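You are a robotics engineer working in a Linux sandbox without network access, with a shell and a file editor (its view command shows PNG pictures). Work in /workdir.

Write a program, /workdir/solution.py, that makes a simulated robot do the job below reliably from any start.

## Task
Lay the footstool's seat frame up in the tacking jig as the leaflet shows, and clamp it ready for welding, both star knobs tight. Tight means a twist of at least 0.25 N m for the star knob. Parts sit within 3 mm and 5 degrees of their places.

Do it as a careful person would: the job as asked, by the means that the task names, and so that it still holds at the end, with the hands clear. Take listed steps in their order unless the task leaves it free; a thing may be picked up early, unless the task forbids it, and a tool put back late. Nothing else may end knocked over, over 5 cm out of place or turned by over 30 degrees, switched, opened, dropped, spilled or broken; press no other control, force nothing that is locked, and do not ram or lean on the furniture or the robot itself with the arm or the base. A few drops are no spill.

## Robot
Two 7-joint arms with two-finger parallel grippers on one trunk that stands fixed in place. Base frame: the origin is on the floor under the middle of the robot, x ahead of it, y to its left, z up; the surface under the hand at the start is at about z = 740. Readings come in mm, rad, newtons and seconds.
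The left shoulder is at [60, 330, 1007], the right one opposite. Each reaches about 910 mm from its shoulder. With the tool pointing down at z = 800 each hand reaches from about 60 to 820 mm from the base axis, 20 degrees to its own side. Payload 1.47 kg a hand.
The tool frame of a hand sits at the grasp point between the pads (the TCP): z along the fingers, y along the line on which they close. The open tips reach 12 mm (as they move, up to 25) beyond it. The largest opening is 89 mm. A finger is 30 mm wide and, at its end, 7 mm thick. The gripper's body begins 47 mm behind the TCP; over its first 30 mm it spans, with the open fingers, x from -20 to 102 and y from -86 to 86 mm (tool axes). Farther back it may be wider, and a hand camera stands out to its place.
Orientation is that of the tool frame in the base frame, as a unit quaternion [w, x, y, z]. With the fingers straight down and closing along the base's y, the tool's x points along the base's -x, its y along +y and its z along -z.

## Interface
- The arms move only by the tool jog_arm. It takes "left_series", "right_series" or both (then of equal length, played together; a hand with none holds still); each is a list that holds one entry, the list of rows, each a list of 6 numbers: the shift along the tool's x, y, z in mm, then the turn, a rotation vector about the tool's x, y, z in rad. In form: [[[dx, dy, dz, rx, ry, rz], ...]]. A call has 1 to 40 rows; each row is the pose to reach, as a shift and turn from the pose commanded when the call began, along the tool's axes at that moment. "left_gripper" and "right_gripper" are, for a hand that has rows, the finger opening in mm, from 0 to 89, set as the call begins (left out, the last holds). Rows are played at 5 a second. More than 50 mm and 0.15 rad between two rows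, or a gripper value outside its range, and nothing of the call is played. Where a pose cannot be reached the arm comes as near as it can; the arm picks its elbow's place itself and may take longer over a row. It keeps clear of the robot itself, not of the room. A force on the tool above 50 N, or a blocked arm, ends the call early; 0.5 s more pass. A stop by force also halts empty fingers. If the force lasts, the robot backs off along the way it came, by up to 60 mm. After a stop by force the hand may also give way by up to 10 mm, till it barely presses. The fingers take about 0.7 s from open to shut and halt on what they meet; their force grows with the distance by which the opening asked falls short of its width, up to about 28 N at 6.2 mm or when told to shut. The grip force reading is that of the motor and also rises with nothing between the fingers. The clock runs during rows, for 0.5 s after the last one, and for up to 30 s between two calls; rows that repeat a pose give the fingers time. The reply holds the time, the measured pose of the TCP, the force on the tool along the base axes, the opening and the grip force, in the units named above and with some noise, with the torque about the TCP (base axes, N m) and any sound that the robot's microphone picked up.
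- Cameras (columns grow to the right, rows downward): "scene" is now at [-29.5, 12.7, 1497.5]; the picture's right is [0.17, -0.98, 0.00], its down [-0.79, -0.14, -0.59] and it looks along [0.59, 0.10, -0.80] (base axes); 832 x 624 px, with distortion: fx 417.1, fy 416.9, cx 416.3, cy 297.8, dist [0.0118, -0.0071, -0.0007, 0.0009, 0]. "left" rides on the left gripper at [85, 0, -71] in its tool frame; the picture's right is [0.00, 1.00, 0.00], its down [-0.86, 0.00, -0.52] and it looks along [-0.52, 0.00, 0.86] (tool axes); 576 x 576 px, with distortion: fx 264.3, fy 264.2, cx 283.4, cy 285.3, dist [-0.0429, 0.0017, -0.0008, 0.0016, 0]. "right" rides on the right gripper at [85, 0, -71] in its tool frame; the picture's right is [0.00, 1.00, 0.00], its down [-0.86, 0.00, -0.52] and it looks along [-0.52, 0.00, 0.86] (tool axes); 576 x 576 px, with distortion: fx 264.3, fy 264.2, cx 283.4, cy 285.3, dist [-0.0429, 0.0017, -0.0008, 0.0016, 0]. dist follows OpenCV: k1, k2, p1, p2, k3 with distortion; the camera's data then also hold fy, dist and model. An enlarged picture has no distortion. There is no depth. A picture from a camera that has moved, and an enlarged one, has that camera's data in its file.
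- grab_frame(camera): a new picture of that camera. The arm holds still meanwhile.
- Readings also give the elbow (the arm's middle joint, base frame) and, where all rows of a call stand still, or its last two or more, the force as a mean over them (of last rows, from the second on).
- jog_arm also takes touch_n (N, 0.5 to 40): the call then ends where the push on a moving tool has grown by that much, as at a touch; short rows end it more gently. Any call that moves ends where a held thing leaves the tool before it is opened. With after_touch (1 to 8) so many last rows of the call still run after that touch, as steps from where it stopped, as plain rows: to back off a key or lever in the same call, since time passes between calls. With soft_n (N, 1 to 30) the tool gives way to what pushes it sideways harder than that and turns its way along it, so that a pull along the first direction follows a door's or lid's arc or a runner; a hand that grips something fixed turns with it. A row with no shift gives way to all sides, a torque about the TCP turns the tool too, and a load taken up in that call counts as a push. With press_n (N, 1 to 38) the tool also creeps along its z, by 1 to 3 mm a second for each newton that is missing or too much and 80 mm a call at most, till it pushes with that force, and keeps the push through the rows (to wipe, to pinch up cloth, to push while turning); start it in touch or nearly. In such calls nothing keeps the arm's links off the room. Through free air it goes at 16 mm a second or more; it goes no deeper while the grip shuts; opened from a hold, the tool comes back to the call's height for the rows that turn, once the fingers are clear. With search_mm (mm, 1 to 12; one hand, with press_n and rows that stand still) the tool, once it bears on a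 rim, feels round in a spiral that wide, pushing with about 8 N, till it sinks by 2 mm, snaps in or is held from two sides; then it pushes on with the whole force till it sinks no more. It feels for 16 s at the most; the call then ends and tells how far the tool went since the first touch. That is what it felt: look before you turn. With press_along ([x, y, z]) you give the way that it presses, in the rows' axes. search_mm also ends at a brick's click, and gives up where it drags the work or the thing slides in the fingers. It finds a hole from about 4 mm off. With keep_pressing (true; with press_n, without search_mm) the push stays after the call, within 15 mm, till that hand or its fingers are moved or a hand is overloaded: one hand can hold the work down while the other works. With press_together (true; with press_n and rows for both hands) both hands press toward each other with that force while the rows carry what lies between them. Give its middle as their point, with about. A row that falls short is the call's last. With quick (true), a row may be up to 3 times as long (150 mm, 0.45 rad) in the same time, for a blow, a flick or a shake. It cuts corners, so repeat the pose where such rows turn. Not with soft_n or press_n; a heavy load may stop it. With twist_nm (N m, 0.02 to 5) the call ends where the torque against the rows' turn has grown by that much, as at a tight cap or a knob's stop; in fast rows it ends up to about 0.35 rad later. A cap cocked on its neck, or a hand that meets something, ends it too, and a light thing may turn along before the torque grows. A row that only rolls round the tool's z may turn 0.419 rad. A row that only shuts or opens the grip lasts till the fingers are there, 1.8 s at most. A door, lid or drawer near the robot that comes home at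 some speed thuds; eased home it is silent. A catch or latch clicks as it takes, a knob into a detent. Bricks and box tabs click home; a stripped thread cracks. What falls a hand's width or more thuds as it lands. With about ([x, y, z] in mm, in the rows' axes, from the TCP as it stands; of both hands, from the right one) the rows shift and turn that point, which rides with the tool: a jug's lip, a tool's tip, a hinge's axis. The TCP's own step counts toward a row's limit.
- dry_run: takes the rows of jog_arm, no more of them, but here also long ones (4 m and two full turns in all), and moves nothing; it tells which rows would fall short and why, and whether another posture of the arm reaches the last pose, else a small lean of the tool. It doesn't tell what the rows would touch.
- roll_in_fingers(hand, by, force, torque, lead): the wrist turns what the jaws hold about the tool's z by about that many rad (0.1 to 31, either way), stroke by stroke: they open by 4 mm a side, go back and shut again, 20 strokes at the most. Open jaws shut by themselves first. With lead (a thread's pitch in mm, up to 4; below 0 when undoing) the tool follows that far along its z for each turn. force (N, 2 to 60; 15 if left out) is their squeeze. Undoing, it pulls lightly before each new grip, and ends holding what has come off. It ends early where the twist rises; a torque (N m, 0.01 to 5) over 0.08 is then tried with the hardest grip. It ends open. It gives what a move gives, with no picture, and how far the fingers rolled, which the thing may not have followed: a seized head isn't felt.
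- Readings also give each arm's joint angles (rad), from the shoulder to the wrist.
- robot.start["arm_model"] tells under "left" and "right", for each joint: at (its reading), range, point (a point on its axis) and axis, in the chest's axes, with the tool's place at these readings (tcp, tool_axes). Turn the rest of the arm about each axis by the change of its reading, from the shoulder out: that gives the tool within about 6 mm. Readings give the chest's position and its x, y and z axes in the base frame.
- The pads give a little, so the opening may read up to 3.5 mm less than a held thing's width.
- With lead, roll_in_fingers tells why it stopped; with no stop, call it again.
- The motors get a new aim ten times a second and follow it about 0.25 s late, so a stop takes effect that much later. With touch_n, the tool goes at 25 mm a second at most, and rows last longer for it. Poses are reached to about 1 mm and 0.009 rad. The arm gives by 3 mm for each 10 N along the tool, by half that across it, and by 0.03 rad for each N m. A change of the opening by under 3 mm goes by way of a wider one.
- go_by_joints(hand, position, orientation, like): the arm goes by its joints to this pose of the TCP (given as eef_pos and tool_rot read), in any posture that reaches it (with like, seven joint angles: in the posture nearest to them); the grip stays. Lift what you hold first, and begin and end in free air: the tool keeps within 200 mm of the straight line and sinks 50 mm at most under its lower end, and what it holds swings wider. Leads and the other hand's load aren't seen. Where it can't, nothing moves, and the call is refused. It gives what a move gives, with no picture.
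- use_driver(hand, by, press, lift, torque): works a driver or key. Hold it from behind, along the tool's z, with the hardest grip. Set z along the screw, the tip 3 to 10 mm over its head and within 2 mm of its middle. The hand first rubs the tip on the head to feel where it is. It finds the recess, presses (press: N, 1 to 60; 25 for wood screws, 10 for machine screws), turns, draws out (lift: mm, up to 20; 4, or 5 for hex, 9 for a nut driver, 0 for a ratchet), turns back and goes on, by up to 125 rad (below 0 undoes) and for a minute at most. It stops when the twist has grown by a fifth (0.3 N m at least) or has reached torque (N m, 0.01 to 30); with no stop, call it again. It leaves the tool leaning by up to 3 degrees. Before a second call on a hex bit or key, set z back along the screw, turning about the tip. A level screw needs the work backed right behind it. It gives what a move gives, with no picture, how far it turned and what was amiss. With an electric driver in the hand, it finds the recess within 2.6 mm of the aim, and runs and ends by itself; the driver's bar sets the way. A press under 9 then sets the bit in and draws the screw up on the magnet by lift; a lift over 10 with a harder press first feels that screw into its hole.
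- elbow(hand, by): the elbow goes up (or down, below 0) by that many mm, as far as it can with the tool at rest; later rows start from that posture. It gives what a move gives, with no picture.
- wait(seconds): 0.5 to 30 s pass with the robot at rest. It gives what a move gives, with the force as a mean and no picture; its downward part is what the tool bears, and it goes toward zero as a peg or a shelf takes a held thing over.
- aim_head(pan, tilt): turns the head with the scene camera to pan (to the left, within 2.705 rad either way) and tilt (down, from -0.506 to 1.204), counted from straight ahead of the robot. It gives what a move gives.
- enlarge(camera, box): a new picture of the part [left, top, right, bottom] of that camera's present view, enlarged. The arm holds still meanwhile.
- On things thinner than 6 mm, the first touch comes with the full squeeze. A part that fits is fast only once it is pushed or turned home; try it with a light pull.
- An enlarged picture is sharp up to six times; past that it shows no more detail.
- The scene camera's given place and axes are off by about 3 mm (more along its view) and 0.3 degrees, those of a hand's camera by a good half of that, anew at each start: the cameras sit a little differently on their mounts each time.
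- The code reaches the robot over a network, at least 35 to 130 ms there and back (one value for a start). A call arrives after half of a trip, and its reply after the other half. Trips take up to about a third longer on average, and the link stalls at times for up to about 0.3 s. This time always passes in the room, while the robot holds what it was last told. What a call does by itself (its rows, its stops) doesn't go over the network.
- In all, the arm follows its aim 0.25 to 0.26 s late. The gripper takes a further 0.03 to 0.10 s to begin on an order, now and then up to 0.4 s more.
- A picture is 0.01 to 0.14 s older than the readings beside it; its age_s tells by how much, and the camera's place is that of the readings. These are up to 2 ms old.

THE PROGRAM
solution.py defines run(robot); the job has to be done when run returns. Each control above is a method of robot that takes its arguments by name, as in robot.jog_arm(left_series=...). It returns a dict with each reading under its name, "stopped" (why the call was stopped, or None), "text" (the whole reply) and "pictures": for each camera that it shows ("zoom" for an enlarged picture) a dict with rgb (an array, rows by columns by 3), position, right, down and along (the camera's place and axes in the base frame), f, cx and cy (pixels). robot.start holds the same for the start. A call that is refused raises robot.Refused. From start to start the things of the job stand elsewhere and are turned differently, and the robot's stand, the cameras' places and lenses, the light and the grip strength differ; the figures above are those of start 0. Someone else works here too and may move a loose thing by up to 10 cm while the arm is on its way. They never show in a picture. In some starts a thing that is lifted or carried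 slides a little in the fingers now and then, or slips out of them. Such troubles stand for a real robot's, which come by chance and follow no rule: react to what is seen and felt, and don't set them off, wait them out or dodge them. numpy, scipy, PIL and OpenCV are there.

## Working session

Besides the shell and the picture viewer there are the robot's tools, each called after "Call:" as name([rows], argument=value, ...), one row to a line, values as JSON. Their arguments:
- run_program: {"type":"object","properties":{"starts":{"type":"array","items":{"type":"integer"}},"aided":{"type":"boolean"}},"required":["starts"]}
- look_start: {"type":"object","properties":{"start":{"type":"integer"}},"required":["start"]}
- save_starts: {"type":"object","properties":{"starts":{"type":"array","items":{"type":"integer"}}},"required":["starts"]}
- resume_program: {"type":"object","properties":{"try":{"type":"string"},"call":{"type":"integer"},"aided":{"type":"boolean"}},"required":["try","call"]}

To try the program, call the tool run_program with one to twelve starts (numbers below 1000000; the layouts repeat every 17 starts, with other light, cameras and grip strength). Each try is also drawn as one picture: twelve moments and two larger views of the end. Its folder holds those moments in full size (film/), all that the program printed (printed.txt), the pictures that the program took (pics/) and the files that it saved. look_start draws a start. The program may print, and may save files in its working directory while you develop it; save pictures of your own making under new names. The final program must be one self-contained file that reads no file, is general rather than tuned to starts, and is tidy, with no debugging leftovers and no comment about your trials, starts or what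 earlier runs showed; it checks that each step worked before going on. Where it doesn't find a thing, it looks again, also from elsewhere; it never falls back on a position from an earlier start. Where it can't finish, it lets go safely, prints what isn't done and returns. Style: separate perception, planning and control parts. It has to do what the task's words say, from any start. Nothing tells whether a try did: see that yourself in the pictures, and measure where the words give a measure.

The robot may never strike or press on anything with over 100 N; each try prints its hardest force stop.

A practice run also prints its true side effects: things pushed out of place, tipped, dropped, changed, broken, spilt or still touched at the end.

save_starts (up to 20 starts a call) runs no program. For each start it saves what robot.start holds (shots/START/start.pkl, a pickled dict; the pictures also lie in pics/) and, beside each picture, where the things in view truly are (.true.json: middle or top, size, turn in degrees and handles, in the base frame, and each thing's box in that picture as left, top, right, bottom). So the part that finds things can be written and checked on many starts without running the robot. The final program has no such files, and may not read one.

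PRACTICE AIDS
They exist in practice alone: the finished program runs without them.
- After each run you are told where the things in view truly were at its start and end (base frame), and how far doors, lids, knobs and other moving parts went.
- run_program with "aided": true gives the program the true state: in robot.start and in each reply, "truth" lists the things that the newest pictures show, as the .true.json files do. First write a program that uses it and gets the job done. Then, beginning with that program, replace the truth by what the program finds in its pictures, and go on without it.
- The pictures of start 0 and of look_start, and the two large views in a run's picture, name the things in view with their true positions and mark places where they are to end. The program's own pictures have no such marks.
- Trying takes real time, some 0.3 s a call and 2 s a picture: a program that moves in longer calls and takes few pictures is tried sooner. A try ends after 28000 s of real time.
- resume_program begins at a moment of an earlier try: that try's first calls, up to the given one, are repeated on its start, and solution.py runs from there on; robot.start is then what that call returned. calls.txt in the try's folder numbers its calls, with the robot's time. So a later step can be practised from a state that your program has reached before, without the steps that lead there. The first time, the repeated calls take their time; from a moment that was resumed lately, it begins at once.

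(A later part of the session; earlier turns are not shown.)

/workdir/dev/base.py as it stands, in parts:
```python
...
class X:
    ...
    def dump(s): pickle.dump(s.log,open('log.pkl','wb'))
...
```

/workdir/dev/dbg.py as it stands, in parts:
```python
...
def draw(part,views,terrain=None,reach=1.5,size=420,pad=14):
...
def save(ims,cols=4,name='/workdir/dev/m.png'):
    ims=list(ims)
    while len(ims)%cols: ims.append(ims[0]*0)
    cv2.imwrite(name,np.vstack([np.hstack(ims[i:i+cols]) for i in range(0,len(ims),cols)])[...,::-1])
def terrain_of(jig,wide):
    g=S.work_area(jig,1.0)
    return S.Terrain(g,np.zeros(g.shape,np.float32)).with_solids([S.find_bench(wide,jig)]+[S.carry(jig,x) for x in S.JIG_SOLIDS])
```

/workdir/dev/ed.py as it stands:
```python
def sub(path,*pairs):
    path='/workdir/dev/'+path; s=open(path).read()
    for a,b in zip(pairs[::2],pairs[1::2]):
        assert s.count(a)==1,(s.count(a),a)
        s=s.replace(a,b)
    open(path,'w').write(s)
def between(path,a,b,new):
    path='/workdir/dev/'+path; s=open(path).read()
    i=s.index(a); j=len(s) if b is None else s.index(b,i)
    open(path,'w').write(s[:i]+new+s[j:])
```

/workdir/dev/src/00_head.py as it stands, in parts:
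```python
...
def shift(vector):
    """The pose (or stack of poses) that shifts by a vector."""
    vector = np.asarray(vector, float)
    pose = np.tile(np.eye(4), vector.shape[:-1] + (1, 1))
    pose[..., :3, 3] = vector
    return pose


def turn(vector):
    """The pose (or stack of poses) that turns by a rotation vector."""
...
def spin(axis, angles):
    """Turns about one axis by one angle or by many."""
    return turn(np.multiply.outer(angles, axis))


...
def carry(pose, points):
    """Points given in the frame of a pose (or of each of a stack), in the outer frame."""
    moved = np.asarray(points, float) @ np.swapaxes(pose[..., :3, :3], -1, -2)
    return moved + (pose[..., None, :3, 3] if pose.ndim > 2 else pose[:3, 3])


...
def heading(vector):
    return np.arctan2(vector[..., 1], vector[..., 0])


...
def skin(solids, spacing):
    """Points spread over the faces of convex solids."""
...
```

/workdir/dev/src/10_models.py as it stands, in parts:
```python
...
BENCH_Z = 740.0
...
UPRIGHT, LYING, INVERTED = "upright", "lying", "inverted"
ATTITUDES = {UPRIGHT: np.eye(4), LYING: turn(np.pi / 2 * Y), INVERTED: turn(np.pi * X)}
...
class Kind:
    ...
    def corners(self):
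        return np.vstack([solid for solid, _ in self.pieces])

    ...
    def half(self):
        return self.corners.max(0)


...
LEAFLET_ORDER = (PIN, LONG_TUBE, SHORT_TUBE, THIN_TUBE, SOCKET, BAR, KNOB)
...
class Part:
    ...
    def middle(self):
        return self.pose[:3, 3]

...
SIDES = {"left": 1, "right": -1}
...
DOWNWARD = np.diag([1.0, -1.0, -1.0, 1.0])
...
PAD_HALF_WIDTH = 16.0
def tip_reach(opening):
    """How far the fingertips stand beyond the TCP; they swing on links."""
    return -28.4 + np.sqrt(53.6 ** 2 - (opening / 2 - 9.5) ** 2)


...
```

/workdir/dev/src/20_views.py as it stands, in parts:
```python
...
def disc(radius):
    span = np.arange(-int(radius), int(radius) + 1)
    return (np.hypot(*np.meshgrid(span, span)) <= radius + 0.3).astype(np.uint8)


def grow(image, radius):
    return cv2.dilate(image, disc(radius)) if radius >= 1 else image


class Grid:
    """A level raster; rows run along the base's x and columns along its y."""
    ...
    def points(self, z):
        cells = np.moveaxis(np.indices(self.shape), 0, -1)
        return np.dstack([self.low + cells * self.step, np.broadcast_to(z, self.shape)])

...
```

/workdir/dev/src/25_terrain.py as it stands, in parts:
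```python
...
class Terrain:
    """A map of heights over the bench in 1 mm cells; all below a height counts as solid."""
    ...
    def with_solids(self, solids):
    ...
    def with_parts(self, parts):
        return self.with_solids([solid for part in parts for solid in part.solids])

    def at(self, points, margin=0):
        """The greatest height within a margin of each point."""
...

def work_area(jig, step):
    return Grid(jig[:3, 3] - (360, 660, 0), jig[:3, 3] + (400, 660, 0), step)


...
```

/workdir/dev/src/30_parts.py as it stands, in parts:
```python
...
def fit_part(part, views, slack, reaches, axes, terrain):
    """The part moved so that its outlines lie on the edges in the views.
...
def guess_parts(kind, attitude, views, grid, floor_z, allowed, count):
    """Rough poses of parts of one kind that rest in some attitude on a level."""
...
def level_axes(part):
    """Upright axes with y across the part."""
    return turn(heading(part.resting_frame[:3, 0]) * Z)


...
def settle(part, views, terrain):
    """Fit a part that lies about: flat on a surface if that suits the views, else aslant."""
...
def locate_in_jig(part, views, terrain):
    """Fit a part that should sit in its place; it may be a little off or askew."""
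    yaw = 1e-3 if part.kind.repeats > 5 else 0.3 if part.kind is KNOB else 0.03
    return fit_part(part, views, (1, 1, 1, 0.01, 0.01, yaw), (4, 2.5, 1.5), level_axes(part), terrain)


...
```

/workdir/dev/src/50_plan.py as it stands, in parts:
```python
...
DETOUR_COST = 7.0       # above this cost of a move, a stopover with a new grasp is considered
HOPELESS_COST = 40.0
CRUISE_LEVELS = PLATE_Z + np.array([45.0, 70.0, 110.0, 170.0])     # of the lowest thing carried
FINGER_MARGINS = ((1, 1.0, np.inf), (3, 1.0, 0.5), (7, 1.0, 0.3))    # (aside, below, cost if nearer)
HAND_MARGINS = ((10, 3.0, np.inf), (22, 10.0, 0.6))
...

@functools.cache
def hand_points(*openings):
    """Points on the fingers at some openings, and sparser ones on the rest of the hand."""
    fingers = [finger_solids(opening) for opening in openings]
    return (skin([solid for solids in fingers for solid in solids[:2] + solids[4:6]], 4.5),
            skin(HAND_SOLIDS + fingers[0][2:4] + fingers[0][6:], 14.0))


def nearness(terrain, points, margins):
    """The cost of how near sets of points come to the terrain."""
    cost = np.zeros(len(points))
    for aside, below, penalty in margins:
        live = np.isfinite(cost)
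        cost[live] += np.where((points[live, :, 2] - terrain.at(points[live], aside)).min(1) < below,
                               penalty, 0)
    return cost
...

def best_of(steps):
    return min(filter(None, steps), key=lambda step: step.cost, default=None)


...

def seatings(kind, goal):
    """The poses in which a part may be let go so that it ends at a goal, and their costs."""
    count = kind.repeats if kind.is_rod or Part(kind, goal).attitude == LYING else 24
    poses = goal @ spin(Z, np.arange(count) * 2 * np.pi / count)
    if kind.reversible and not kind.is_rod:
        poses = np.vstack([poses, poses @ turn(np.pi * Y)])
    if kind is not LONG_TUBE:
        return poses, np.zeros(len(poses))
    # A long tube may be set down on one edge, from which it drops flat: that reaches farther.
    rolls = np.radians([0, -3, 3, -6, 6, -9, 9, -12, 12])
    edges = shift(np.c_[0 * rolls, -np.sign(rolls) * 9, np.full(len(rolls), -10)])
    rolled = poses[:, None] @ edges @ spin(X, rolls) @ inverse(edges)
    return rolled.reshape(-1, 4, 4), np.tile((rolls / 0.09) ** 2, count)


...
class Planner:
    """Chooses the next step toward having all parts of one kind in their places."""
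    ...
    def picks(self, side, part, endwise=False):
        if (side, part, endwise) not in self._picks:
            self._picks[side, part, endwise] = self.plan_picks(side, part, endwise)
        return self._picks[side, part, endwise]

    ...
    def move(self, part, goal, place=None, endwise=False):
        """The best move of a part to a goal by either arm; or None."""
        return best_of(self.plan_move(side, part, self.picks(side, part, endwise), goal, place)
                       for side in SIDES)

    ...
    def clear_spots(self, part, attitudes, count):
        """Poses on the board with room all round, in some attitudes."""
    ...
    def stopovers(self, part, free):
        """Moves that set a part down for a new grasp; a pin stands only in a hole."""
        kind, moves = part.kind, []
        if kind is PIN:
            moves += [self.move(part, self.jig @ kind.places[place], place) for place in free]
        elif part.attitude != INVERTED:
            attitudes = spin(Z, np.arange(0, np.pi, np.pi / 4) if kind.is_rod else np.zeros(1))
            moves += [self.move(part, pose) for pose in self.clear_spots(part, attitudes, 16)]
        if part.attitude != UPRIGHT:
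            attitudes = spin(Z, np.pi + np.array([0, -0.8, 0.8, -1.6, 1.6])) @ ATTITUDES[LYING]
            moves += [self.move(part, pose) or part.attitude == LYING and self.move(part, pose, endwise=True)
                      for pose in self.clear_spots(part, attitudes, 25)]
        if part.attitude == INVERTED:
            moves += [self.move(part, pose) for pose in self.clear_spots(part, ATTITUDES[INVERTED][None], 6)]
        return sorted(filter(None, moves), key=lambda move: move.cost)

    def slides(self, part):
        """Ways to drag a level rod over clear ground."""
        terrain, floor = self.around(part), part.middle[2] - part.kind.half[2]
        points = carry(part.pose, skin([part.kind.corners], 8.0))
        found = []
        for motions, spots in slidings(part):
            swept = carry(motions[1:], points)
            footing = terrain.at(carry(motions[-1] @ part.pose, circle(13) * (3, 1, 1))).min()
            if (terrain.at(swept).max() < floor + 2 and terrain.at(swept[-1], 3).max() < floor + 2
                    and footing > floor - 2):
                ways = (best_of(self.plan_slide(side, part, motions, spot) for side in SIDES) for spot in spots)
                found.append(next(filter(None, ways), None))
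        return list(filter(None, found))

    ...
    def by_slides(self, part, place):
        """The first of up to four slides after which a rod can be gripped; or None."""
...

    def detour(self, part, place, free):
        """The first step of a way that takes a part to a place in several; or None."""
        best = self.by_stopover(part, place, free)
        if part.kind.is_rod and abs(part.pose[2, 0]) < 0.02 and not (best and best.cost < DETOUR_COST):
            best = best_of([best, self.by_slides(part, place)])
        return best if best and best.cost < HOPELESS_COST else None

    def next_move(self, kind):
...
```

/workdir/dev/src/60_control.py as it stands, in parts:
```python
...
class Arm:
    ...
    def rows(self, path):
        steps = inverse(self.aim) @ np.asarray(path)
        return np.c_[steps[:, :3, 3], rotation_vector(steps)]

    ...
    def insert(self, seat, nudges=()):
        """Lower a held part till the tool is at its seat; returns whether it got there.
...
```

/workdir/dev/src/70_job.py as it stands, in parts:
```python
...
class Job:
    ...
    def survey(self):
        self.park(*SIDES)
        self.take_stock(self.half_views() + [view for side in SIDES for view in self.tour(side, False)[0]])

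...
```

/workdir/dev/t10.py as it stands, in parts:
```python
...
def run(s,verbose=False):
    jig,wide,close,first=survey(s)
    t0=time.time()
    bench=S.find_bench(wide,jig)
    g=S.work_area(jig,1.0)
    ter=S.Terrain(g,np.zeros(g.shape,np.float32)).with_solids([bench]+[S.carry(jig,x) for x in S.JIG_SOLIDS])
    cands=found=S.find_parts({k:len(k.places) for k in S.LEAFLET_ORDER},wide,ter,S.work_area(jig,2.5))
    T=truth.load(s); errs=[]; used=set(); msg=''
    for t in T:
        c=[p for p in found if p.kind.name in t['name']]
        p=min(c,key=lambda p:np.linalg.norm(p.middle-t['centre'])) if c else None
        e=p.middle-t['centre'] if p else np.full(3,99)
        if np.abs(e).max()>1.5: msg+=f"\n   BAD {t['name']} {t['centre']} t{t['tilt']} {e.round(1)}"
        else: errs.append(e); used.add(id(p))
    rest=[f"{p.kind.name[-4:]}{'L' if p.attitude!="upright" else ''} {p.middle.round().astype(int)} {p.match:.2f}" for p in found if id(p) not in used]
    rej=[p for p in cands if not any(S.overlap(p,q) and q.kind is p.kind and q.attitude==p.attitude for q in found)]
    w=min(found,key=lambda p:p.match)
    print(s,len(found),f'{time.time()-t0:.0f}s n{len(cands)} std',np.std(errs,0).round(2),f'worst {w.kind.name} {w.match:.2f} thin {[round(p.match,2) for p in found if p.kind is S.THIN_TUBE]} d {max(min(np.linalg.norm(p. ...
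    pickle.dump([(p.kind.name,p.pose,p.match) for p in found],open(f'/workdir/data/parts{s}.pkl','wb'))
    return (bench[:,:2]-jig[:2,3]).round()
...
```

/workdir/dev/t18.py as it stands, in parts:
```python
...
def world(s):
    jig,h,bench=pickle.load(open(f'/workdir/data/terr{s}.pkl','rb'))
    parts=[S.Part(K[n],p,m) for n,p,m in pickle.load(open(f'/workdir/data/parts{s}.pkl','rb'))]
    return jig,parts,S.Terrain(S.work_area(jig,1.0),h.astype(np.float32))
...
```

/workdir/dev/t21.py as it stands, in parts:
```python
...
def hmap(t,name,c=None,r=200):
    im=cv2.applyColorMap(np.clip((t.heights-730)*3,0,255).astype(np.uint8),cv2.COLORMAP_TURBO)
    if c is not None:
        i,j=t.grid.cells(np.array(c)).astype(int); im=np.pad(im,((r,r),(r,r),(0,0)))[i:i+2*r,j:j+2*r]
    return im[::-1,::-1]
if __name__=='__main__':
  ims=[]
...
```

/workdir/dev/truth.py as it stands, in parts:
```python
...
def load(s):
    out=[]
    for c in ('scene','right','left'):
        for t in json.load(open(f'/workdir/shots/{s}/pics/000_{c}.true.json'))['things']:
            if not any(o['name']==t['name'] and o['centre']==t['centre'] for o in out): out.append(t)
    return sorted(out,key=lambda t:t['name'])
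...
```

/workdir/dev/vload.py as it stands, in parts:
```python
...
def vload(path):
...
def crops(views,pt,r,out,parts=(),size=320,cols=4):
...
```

View /tmp/a.png

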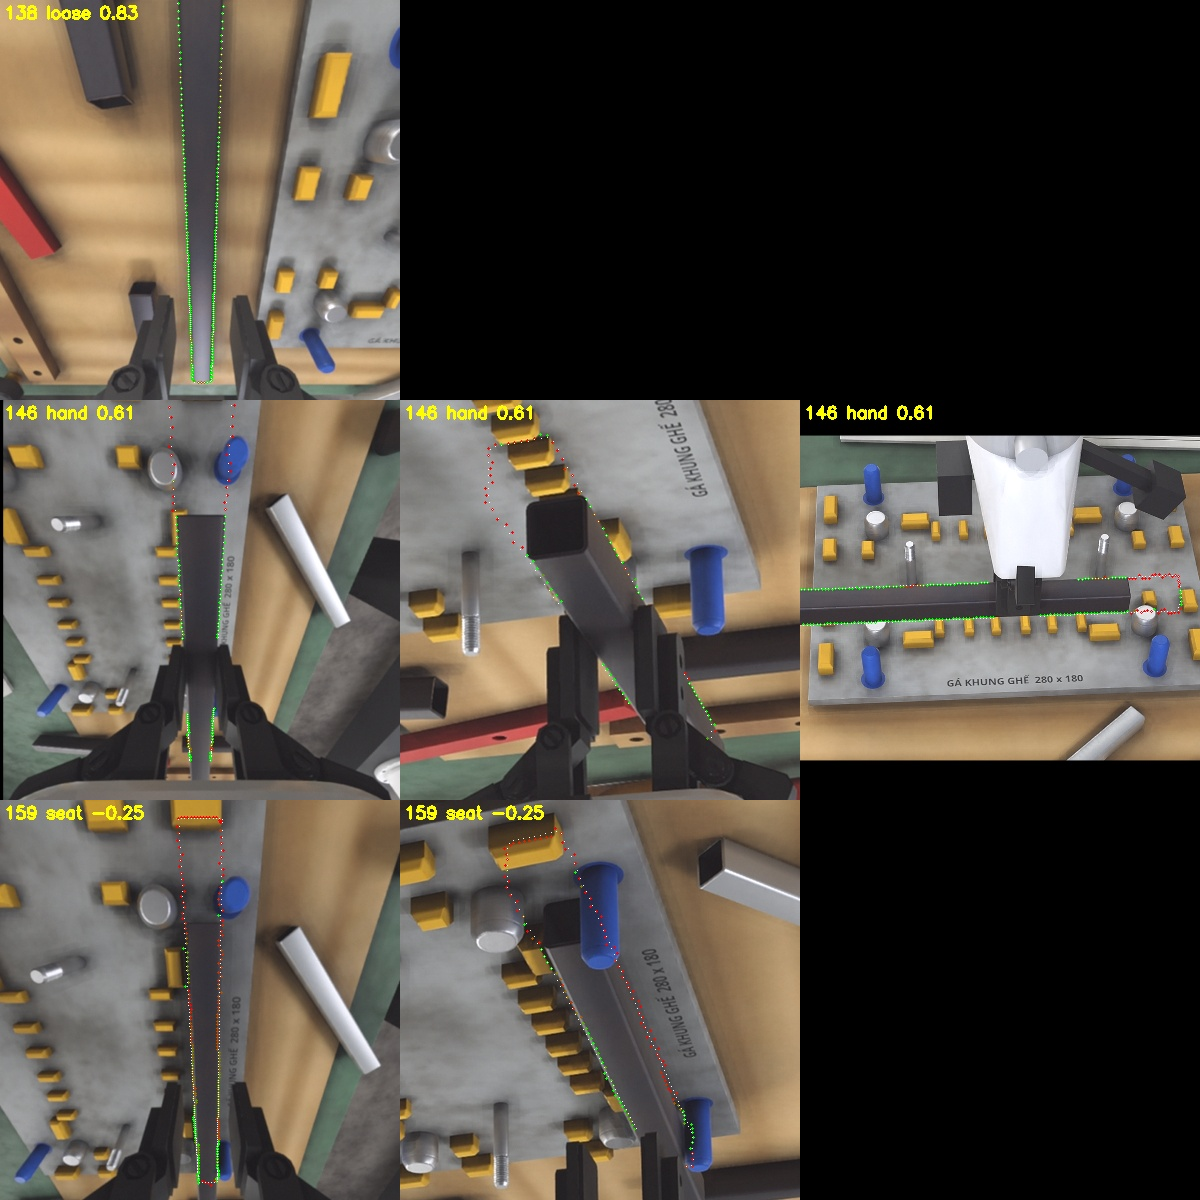

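```bash
cd /workdir/dev && cat > mc.py <<'EOF'
"""mc.py make | run i n [ids]: random displaced parts; can the planner bring them home?"""
from t21 import *
import os
def state(s,ki,idx):
    jig,parts,ground=world(s); kind=S.LEAFLET_ORDER[ki]
    for k in S.LEAFLET_ORDER[:ki]:
        for i,p in enumerate([p for p in parts if p.kind is k]): p.pose=jig@k.places[i]; p.place=i
    return jig,parts,ground,[p for p in parts if p.kind is kind][idx]
def make():
    rng=np.random.default_rng(1); cases=[]
    for s in range(17):
        for ki,kind in enumerate(S.LEAFLET_ORDER):
            for idx in range(len(kind.places)):
                jig,parts,ground,p=state(s,ki,idx); ter=ground.with_parts([q for q in parts if q is not p])
                pts=S.skin([kind.corners],4.)
                for mode in ('move','drop'):
                    for t in range(300):
                        if mode=='move':
                            a=rng.uniform(0,7); pose=S.shift(rng.uniform(50,100)*np.array([np.cos(a),np.sin(a),0]))@p.pose
                            if kind is S.PIN and p.attitude=='upright' and t%2: pose=S.shift(pose[:3,3])@S.turn(rng.uniform(0,7)*S.Z)@S.ATTITUDES['lying']
                        elif kind.is_rod: pose=S.shift(p.middle+np.r_[rng.normal(0,10,2),0])@S.turn((S.heading(p.pose[:3,0])+rng.normal(0,.1))*S.Z)
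                        else:
                            att='lying' if kind is S.PIN else kind.attitudes[rng.integers(len(kind.attitudes))]
                            pose=S.shift(p.middle+np.r_[rng.normal(0,25,2),0])@S.turn(rng.uniform(0,7)*S.Z)@S.ATTITUDES[att]
                        w=S.carry(pose,pts); h=ter.at(w); fl=ter.at(pose[:3,3][None])[0]
                        if 735<fl<752 and ter.at(w,3 if mode=='move' else 0).max()<fl+1 and ter.at(S.carry(pose,pts*.5)).min()>fl-1:
                            pose[2,3]+=fl-w[:,2].min(); cases.append((s,ki,idx,mode,pose)); break
    pickle.dump(cases,open('/workdir/data/mc.pkl','wb')); print(len(cases))
def solve(case,verbose=False):
    s,ki,idx,mode,pose=case; jig,parts,ground,p=state(s,ki,idx); p.pose=pose; kind=p.kind; out=[]
    others=[q for q in parts if q.kind is kind and q is not p]
    for it in range(7):
        pl=S.Planner(jig,ground,parts); free=list(range(len(kind.places)))
        m=S.best_of(pl.move(p,jig@kind.places[i],i) for i in free)
        if not m or m.cost>S.DETOUR_COST:
            i=min(free,key=lambda i:np.linalg.norm((jig@kind.places[i])[:3,3]-(300,p.middle[1],766)))
            m=S.best_of([m,pl.detour(p,i,free)])
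        if m is None:
            if others:      # the others of its kind go first
                free=sorted(free,key=lambda i:-np.linalg.norm((jig@kind.places[i])[:3,3]-(300,p.middle[1],766)))
                for q in others: parts.remove(q)
                others=[]; continue
            return False,out
        out.append(('S' if isinstance(m,S.Slide) else 'M' if m.place is not None else 'X')+('' if m.part is p else '*')+f'{m.cost:.0f}')
        m.part.pose=m.target
        if m.part is p and getattr(m,'place',None) is not None: return True,out
    return False,out
if __name__=='__main__':
    if sys.argv[1]=='make': make()
    else:
        cases=pickle.load(open('/workdir/data/mc.pkl','rb')); i,n=map(int,sys.argv[2:4])
        ids=[int(a) for a in sys.argv[4:]] or range(len(cases))
        for c in list(ids)[i::n]:
            t0=time.time(); ok,out=solve(cases[c]); s,ki,idx,mode,pose=cases[c]; k=S.LEAFLET_ORDER[ki]
            print(c,'ok' if ok else 'FAIL',s,k.name.replace(' ','_'),mode,S.Part(k,pose).attitude,*pose[:3,3].round().astype(int),' '.join(out),f'{time.time()-t0:.0f}s',flush=True)
EOF
cat > mc.sh <<'EOF'
export OMP_NUM_THREADS=1 OPENBLAS_NUM_THREADS=1; o=$1; shift; (python3 mc.py run 0 2 $@ > a.txt 2>&1 & python3 mc.py run 1 2 $@ > b.txt 2>&1; wait); sort -n a.txt b.txt > $o
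EOF
time python3 mc.py make; time bash mc.sh mc1.txt
```

```text
639
real	0m14.854s
user	0m13.666s
sys	0m1.086s

real	6m26.786s
user	11m56.141s
sys	0m2.094s
```

```bash
cd /workdir/dev && grep -c ok mc1.txt; grep -v " ok " mc1.txt; grep " ok " mc1.txt | awk 'NF>12' | head -30
```

```text
621
44 FAIL 1 stop_pin move lying 434 553 747  0s
150 FAIL 4 stop_pin move lying 206 333 747  0s
151 FAIL 4 stop_pin drop lying 223 432 747  0s
155 FAIL 4 stop_pin drop lying 250 214 757  0s
156 FAIL 4 stop_pin move lying 339 481 747  0s
157 FAIL 4 stop_pin drop lying 268 465 747  0s
210 FAIL 5 leg_socket drop lying 840 -433 752  0s
269 FAIL 7 stop_pin drop lying 687 327 756  0s
301 FAIL 8 stop_pin move lying 811 348 747  0s
302 FAIL 8 stop_pin drop lying 748 276 758  0s
306 FAIL 8 stop_pin drop lying 643 533 747  0s
329 FAIL 8 clamp_bar move upright 955 -246 746  1s
343 FAIL 9 stop_pin move lying 737 358 747  0s
361 FAIL 9 leg_socket move upright 919 -447 761  0s
382 FAIL 10 stop_pin drop lying 745 327 757  0s
449 FAIL 11 star_knob drop inverted 574 480 755  0s
518 FAIL 13 clamp_bar move upright 968 -403 746  1s
533 FAIL 14 stop_pin drop lying 743 142 747  0s
35 ok 0 star_knob drop inverted 685 -281 765 X8 X2 M0 20s
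37 ok 0 star_knob drop inverted 503 314 765 X11 X8 X3 M1 24s
68 ok 1 clamp_bar drop upright 602 541 746 S4 X5 M1 4s
72 ok 1 star_knob drop inverted 601 -162 765 X11 X7 X2 M0 23s
123 ok 3 long_tube move upright 549 -345 760 S8 X5 M1 1s
148 ok 3 star_knob move lying 811 -456 758 X6 X2 M0 20s
184 ok 4 star_knob drop inverted 491 -401 765 X8 X2 M0 20s
298 ok 7 star_knob drop inverted 473 -258 764 X8 X2 M0 21s
330 ok 8 clamp_bar drop upright 873 -248 746 S8 S8 M6 7s
335 ok 8 star_knob move lying 660 574 758 X5 X2 M0 21s
409 ok 10 star_knob move lying 509 470 758 X5 X2 M0 18s
412 ok 10 star_knob drop inverted 840 -461 755 X14 X11 X7 X2 M0 20s
448 ok 11 star_knob move lying 488 449 758 X5 X2 M0 16s
496 ok 13 long_tube move upright 666 230 760 S7 X5 M1 1s
519 ok 13 clamp_bar drop upright 909 -403 746 S21 S19 X10 M1 10s
636 ok 16 star_knob drop inverted 563 456 765 X11 X8 X2 M1 17s
```

```bash
cd /workdir/dev && cat > mcv.py <<'EOF'
from mc import *
cases=pickle.load(open('/workdir/data/mc.pkl','rb')); ims=[]
for c in map(int,sys.argv[1:]):
    s,ki,idx,mode,pose=cases[c]; jig,parts,ground,p=state(s,ki,idx); p.pose=pose
    im=cv2.resize(hmap(ground.with_parts(parts),'',p.middle[:2],100),(200,200),interpolation=0).copy()
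    cv2.putText(im,f'{c} L{s} {p.middle[0]:.0f},{p.middle[1]:.0f}',(2,14),0,.45,(255,255,255),1); ims.append(np.pad(im,((2,2),(2,2),(0,0))))
while len(ims)%6: ims.append(ims[0]*0)
cv2.imwrite('/tmp/a.png',np.vstack([np.hstack(ims[i:i+6]) for i in range(0,len(ims),6)]))
EOF
python3 mcv.py $(grep FAIL mc1.txt | cut -d' ' -f1)
```

```text
(no output)
```

View /tmp/a.png

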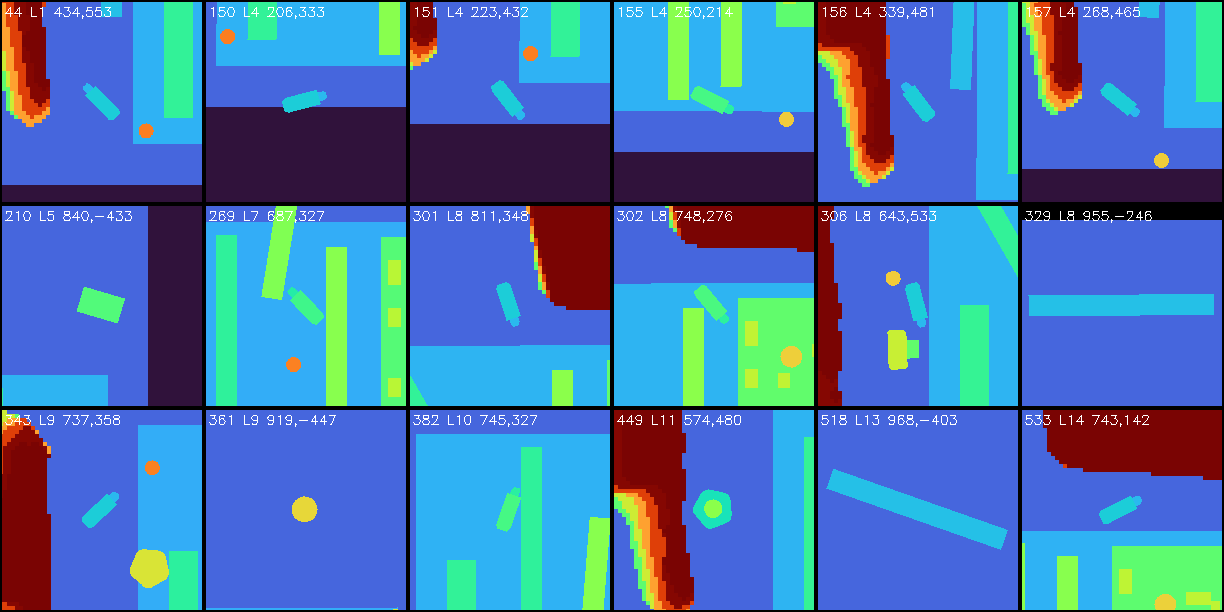

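```bash
cd /workdir/dev && cat > t23.py <<'EOF'
from mc import *
from vload import crops
cases=pickle.load(open('/workdir/data/mc.pkl','rb')); rows=[]
for c,off in ((44,(0,70)),(156,(0,70)),(343,(0,70)),(533,(70,0))):
    s,ki,idx,mode,pose=cases[c]; jig,parts,ground,p=state(s,ki,idx)
    _,wide,close,first=survey(s); pt=pose[:3,3]+(*off,20)
    crops(wide,pt,120,'/tmp/b.png',[],240,4); im=cv2.imread('/tmp/b.png')[:240]
    g=S.Grid(pt-120,pt+119,1.0); h=ground.at(g.points(0.)); 
    hm=cv2.applyColorMap(np.clip((h-740)*1.3,0,255).astype(np.uint8),cv2.COLORMAP_TURBO)[::-1,::-1]
    print(c,np.unique(h[h>770]))
    rows.append(np.hstack([hm,im]))
cv2.imwrite('/tmp/a.png',np.vstack(rows))
EOF
python3 t23.py
```

```text
44 [778. 790. 802. 814. 826. 838. 850. 862. 874.]
156 [778. 790. 802. 814. 826. 838. 850. 862. 874.]
343 [ 778.  790.  802.  814.  826.  838.  850.  862.  874.  886. 1140.]
533 [ 790.  802.  814.  826.  838.  850.  862.  874.  886.  898.  910. 1140.]
```

View /tmp/a.png

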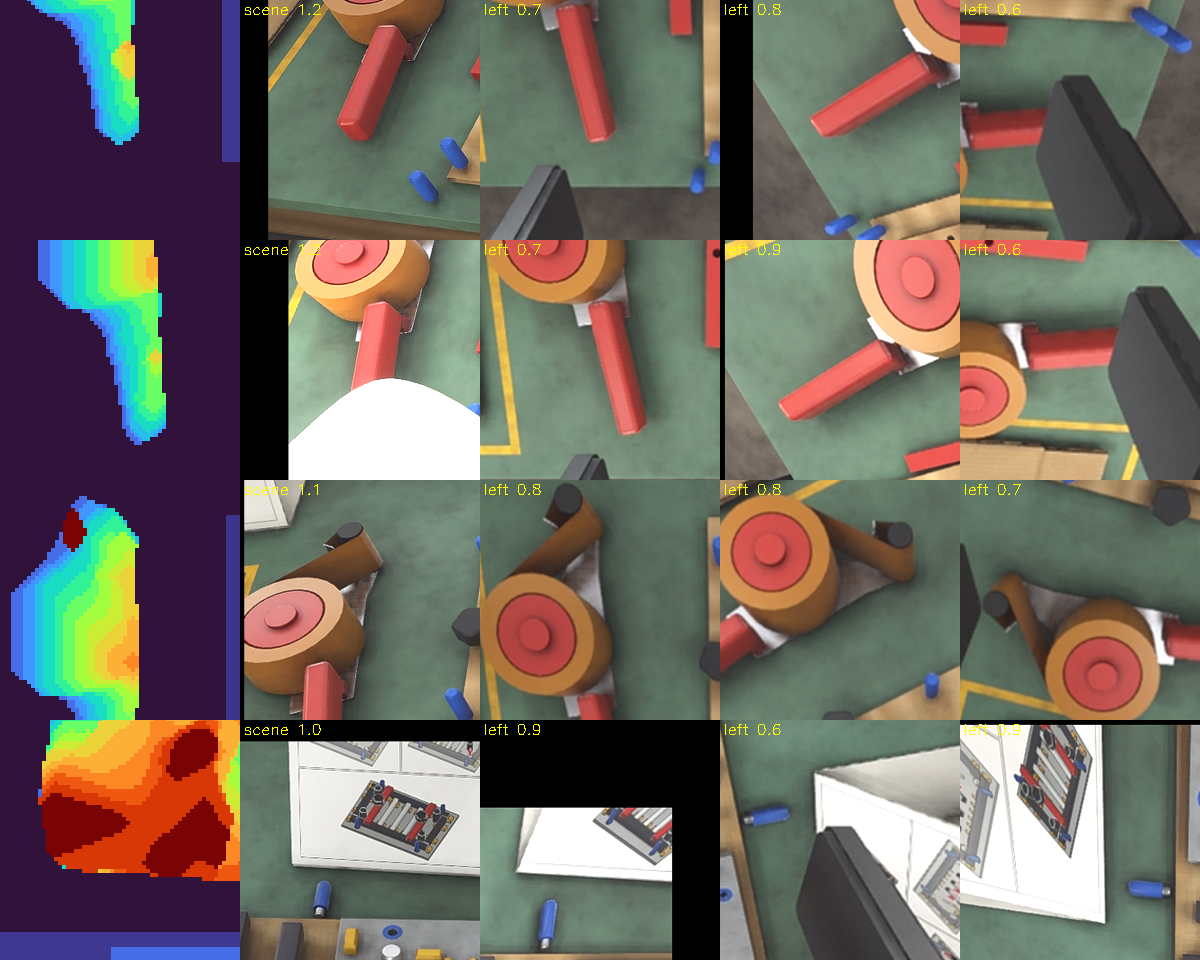

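```bash
cd /workdir/dev && cat > t23.py <<'EOF'
from vload import *
np.set_printoptions(precision=2,suppress=True)
d=vload('/workdir/runs/017_start37/v188_stock.pkl'); jig=d['jig']; V=d['views']
ter=terrain_of(jig,V); p=[p for p in d['parts'] if p.kind is S.LONG_TUBE and p.place is not None][0]
known=[q for q in d['parts'] if q is not p]
s=S.locate_in_jig(p,V,ter.with_parts(known)); print('in jig',s.match,s.middle)
g=S.work_area(jig,2.5); ground=ter.with_parts(known).at(g.points(0.))
for z in (766,776,786):
    allowed=S.grow((np.abs(ground-z)<3).astype(np.uint8),70/2.5)*(ground<z+11)
    for v in S.guess_parts(S.LONG_TUBE,'upright',V,g,z,allowed,4):
        q=S.settle(v[0],V,ter); print(z,v[0].middle,'>',q.middle,q.pose[:3,0],round(q.match,2))
t=S.Part(S.LONG_TUBE,S.shift((508.1,-17.3,781))@S.turn(np.radians(89)*S.Z)@S.turn(-.036*S.Y))
q=S.fit_part(t,V,(5,5,4,.05,.1,.2),(6,4,3,2,1.5),S.level_axes(t),ter); print(q.middle,q.pose[:3,:3],q.match)
save(draw(q,V,ter,size=300),4,'/tmp/a.png')
EOF
python3 t23.py
```

```text
in jig 0.22814753483571187 [508.48 -57.38 780.63]
766 [ 554.94 -259.8   776.  ] > [ 554.2  -255.16  775.99] [ 1. -0. -0.] -0.1
766 [507.44 -24.8  776.  ] > [508.74 -19.29 782.71] [0.01 1.   0.05] 0.62
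766 [ 699.94 -259.8   776.  ] > [ 691.88 -256.87  775.99] [ 1.   -0.03 -0.  ] -0.13
766 [522.44 -29.8  776.  ] > [525.03 -26.81 776.  ] [ 0.14  0.99 -0.  ] -0.16
776 [509.94 -19.8  786.  ] > [508.75 -19.29 782.74] [0.01 1.   0.05] 0.62
776 [507.44 125.2  786.  ] > [508.59 117.86 786.  ] [-0.01  1.    0.  ] -0.26
776 [ 562.44 -249.8   786.  ] > [ 559.55 -248.43  786.03] [1. 0. 0.] -0.29
776 [ 514.94 -164.8   786.  ] > [ 514.92 -158.11  786.  ] [-0.11  0.99 -0.  ] -0.01
786 [512.44 -14.8  796.  ] > [509.93 -19.26 796.01] [ 0.01  1.   -0.  ] 0.09
786 [ 549.94 -242.3   796.  ] > [ 552.63 -242.62  796.03] [1. 0. 0.] -0.2
786 [497.44 -19.8  796.  ] > [497.6  -20.54 796.  ] [ 0.13  0.99 -0.  ] -0.15
786 [ 514.94 -159.8   796.  ] > [ 515.74 -159.55  796.  ] [-0.07  1.   -0.  ] -0.15
[508.73 -19.27 782.74] [[ 0.01 -1.    0.  ]
 [ 1.    0.01 -0.05]
 [ 0.05  0.01  1.  ]] 0.6251574155141049
```

View /tmp/a.png

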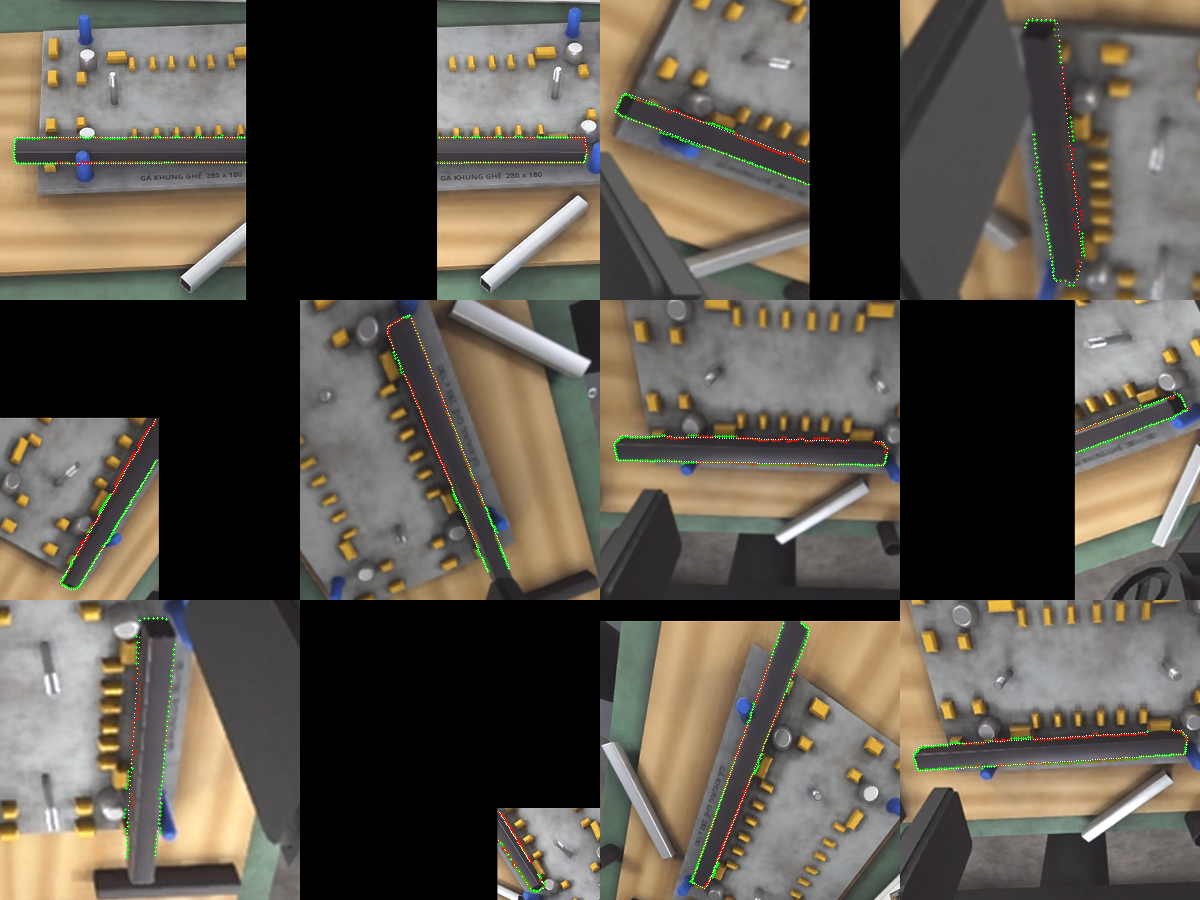

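```bash
cd /workdir/dev && cat > /tmp/e.py <<'EOF'
import sys; sys.path.insert(0,'/workdir/dev')
from ed import *
P='src/50_plan.py'
between(P,'@functools.cache\ndef end_grasps','def seatings','''@functools.cache
def end_grasps(kind):
    """Ways to hold a lying part by its ends: squarely, or with the pads' lower corners."""
    room = min(kind.width / 2 - 1.3, 11.0)      # for the pads, under its axis
    edge = PAD_HALF_WIDTH - room / np.sqrt(2)
    holds = [(0, aside, room - 0.9) for aside in (-edge, 0, edge)]
    holds += [(sign * tilt, -sign * edge, room / np.sqrt(2))
              for sign in (-1, 1) for tilt in np.radians(np.arange(10, 61, 10))]
    tilts, asides, depths = np.array(holds).T
    anchors = np.c_[asides, 0 * asides, tip_reach(2 * kind.half[2]) - depths]
    tools = spin(Z, np.array([[-np.pi / 2], [np.pi / 2]])) @ DOWNWARD @ spin(Y, tilts) @ shift(-anchors)
    return tools.reshape(-1, 4, 4), np.tile(2 + np.abs(asides) / 20, 2)


''')
sub(P,'(3, 1.0, 0.5), (7, 1.0, 0.3))','(3, 1.0, 1.0), (7, 1.0, 0.3))',
'''            moves += [self.move(part, pose) or part.attitude == LYING and self.move(part, pose, endwise=True)
                      for pose in self.clear_spots(part, attitudes, 25)]
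''','''            moves += [self.move(part, pose, endwise=endwise) for pose in self.clear_spots(part, attitudes, 25)
                      for endwise in (False, True)[:1 + (part.attitude == LYING)]]
''',
'''    def detour(self, part, place, free):''',
'''    def is_open(self, part):
        """Whether a hand can get at a part."""
        return any(len(self.picks(side, part, endwise).tools) for side in SIDES
                   for endwise in (False, True)[:1 + (part.attitude == LYING)])

    def make_room(self, part):
        """A step that takes a loose neighbour out of the way of a part; or None."""
        def opens(*removed):
            rest = [other for other in self.parts if other not in removed]
            return Planner(self.jig, self.ground, rest).is_open(part)

        near = [other for other in self.parts
                if other is not part and other.place is None and spacing(part, other) < ELBOW_ROOM]
        if self.is_open(part) or not opens(*near):
            return None
        for other in sorted(near, key=lambda other: (not opens(other), spacing(part, other))):
            steps = self.stopovers(other, []) + self.slides(other)
            if step := best_of(step for step in steps if spacing(part, Part(other.kind, step.target)) > ELBOW_ROOM):
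                return step
        return None

    def detour(self, part, place, free):''',
'''        if part.kind.is_rod and abs(part.pose[2, 0]) < 0.02 and not (best and best.cost < DETOUR_COST):
            best = best_of([best, self.by_slides(part, place)])
        return best if best and best.cost < HOPELESS_COST else None
''','''        if not (best and best.cost < DETOUR_COST):
            best = best_of([best, self.by_slides(part, place)])
        return best if best and best.cost < HOPELESS_COST else self.make_room(part)
''',
'''        """Ways to drag a level rod over clear ground."""
''','''        """Ways to drag a level rod over clear ground."""
        if not part.kind.is_rod or abs(part.pose[2, 0]) > 0.02:
            return []
''',
'HOPELESS_COST = 40.0\n','HOPELESS_COST = 40.0\nELBOW_ROOM = 45.0       # parts farther apart than this are not in each other\'s way\n',
'''def best_of(steps):''','''def spacing(a, b):
    """The gap between two parts, seen from above."""
    one, other = (carry(part.pose, skin([part.kind.corners], 8.0))[:, :2] for part in (a, b))
    return np.linalg.norm(one[:, None] - other, axis=2).min()


def best_of(steps):''')
sub('src/25_terrain.py','''def work_area(''','''def trimmed(clutter):
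    """Clutter as small as it may well be, since its outlines overstate it."""
    return np.maximum(cv2.erode(clutter, disc(4)) - 45, np.minimum(cv2.erode(clutter, disc(4)), BENCH_Z + 40))


def work_area(''')
sub('mc.py','''    for it in range(7):
        pl=S.Planner(jig,ground,parts);''','''    for it in range(9):
        pl=S.Planner(jig,ground,parts);''',
'''                others=[]; continue
''','''                others=[]; continue
            if 'T' not in out:
                out.append('T'); fix=S.Terrain(ground.grid,np.zeros_like(ground.heights)).with_solids([S.carry(jig,x) for x in S.JIG_SOLIDS]).heights
                cl=np.where(ground.heights>np.maximum(fix,741),ground.heights,0).astype(np.float32)
                ground=S.Terrain(ground.grid,np.maximum(np.where(cl>0,np.maximum(fix,740),ground.heights),S.trimmed(cl)).astype(np.float32)); continue
''')
EOF
python3 /tmp/e.py; time bash mc.sh mc2.txt $(grep FAIL mc1.txt | cut -d' ' -f1); cat mc2.txt
```

```text
44 ok 1 stop_pin move lying 434 553 747 X7 M3 2s
150 FAIL 4 stop_pin move lying 206 333 747 T 1s
151 ok 4 stop_pin drop lying 223 432 747 X8 M3 1s
155 ok 4 stop_pin drop lying 250 214 757 X*0 X6 M3 4s
156 ok 4 stop_pin move lying 339 481 747 T X5 M3 2s
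157 ok 4 stop_pin drop lying 268 465 747 T X4 M3 2s
210 ok 5 leg_socket drop lying 840 -433 752 X7 M4 11s
269 ok 7 stop_pin drop lying 687 327 756 X*13 M4 1s
301 FAIL 8 stop_pin move lying 811 348 747 T 1s
302 ok 8 stop_pin drop lying 748 276 758 S*1 X5 M3 2s
306 FAIL 8 stop_pin drop lying 643 533 747 T 1s
329 FAIL 8 clamp_bar move upright 955 -246 746 T 1s
343 ok 9 stop_pin move lying 737 358 747 X6 M2 1s
361 FAIL 9 leg_socket move upright 919 -447 761 T 1s
382 FAIL 10 stop_pin drop lying 745 327 757 T 2s
449 ok 11 star_knob drop inverted 574 480 755 T X12 X8 X2 M0 16s
518 FAIL 13 clamp_bar move upright 968 -403 746 T 1s
533 ok 14 stop_pin drop lying 743 142 747 T X9 M3 2s
real	0m30.654s
user	0m52.806s
sys	0m0.495s
```

```bash
cd /workdir/dev && cat > /tmp/e.py <<'EOF'
import sys; sys.path.insert(0,'/workdir/dev')
from ed import *
P='src/50_plan.py'
between(P,'    def make_room(self, part):','    def detour(','''    def make_room(self, part):
        """A step that takes a loose neighbour out of the way of a part; or None."""
        def opens(removed, added=()):
            rest = [other for other in self.parts if other not in removed]
            return Planner(self.jig, self.ground, [*rest, *added]).is_open(part)

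        near = [other for other in self.parts
                if other is not part and other.place is None and spacing(part, other) < ELBOW_ROOM]
        if self.is_open(part) or not opens(near):
            return None
        for other in sorted(near, key=lambda other: (not opens([other]), spacing(part, other))):
            for step in sorted(self.stopovers(other, []) + self.slides(other), key=lambda step: step.cost):
                moved = Part(other.kind, step.target)
                if spacing(part, moved) > ELBOW_ROOM or opens([other], [moved]):
                    return step
        return None

''')
sub('mc.py',"""    rng=np.random.default_rng(1); cases=[]
    for s in range(17):
        for ki,kind in enumerate(S.LEAFLET_ORDER):
""","""    rng=np.random.default_rng(1); cases=[]
    for s,rep in [(s,0) for s in range(17)]+[(s,r) for r in (1,2,3) for s in range(17)]:
        for ki,kind in enumerate(S.LEAFLET_ORDER[:1] if rep else S.LEAFLET_ORDER):
""")
EOF
python3 /tmp/e.py; python3 mc.py make; time bash mc.sh mc2.txt $(grep FAIL mc1.txt | cut -d' ' -f1) $(seq 639 1040); grep -v " ok " mc2.txt; grep -c " T " mc2.txt; grep -c '\*' mc2.txt;  python3 mcv.py $(grep FAIL mc2.txt | cut -d' ' -f1)
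```

```text
1047
150 FAIL 4 stop_pin move lying 206 333 747 T 1s
301 FAIL 8 stop_pin move lying 811 348 747 T 1s
306 FAIL 8 stop_pin drop lying 643 533 747 T 1s
329 FAIL 8 clamp_bar move upright 955 -246 746 T 1s
361 FAIL 9 leg_socket move upright 919 -447 761 T 0s
518 FAIL 13 clamp_bar move upright 968 -403 746 T 1s
706 FAIL 8 stop_pin drop lying 742 271 758 X*0 T 2s
839 FAIL 8 stop_pin move lying 764 581 747 T 1s
841 FAIL 8 stop_pin move lying 842 350 747 T 1s
866 FAIL 11 stop_pin drop lying 511 89 758 T 1s
892 FAIL 14 stop_pin drop lying 377 326 747 T 1s
893 FAIL 14 stop_pin move lying 827 233 747 T 1s
894 FAIL 14 stop_pin drop lying 762 168 747 T 1s
978 FAIL 8 stop_pin drop lying 792 295 747 T 1s
982 FAIL 8 stop_pin drop lying 656 589 747 T 1s
1008 FAIL 12 stop_pin drop lying 613 433 747 T 1s
1016 FAIL 13 stop_pin drop lying 630 349 757 T 1s
1040 FAIL 16 stop_pin drop lying 542 593 747 T 1s
29
16
real	3m46.451s
user	5m56.937s
sys	0m1.697s
```

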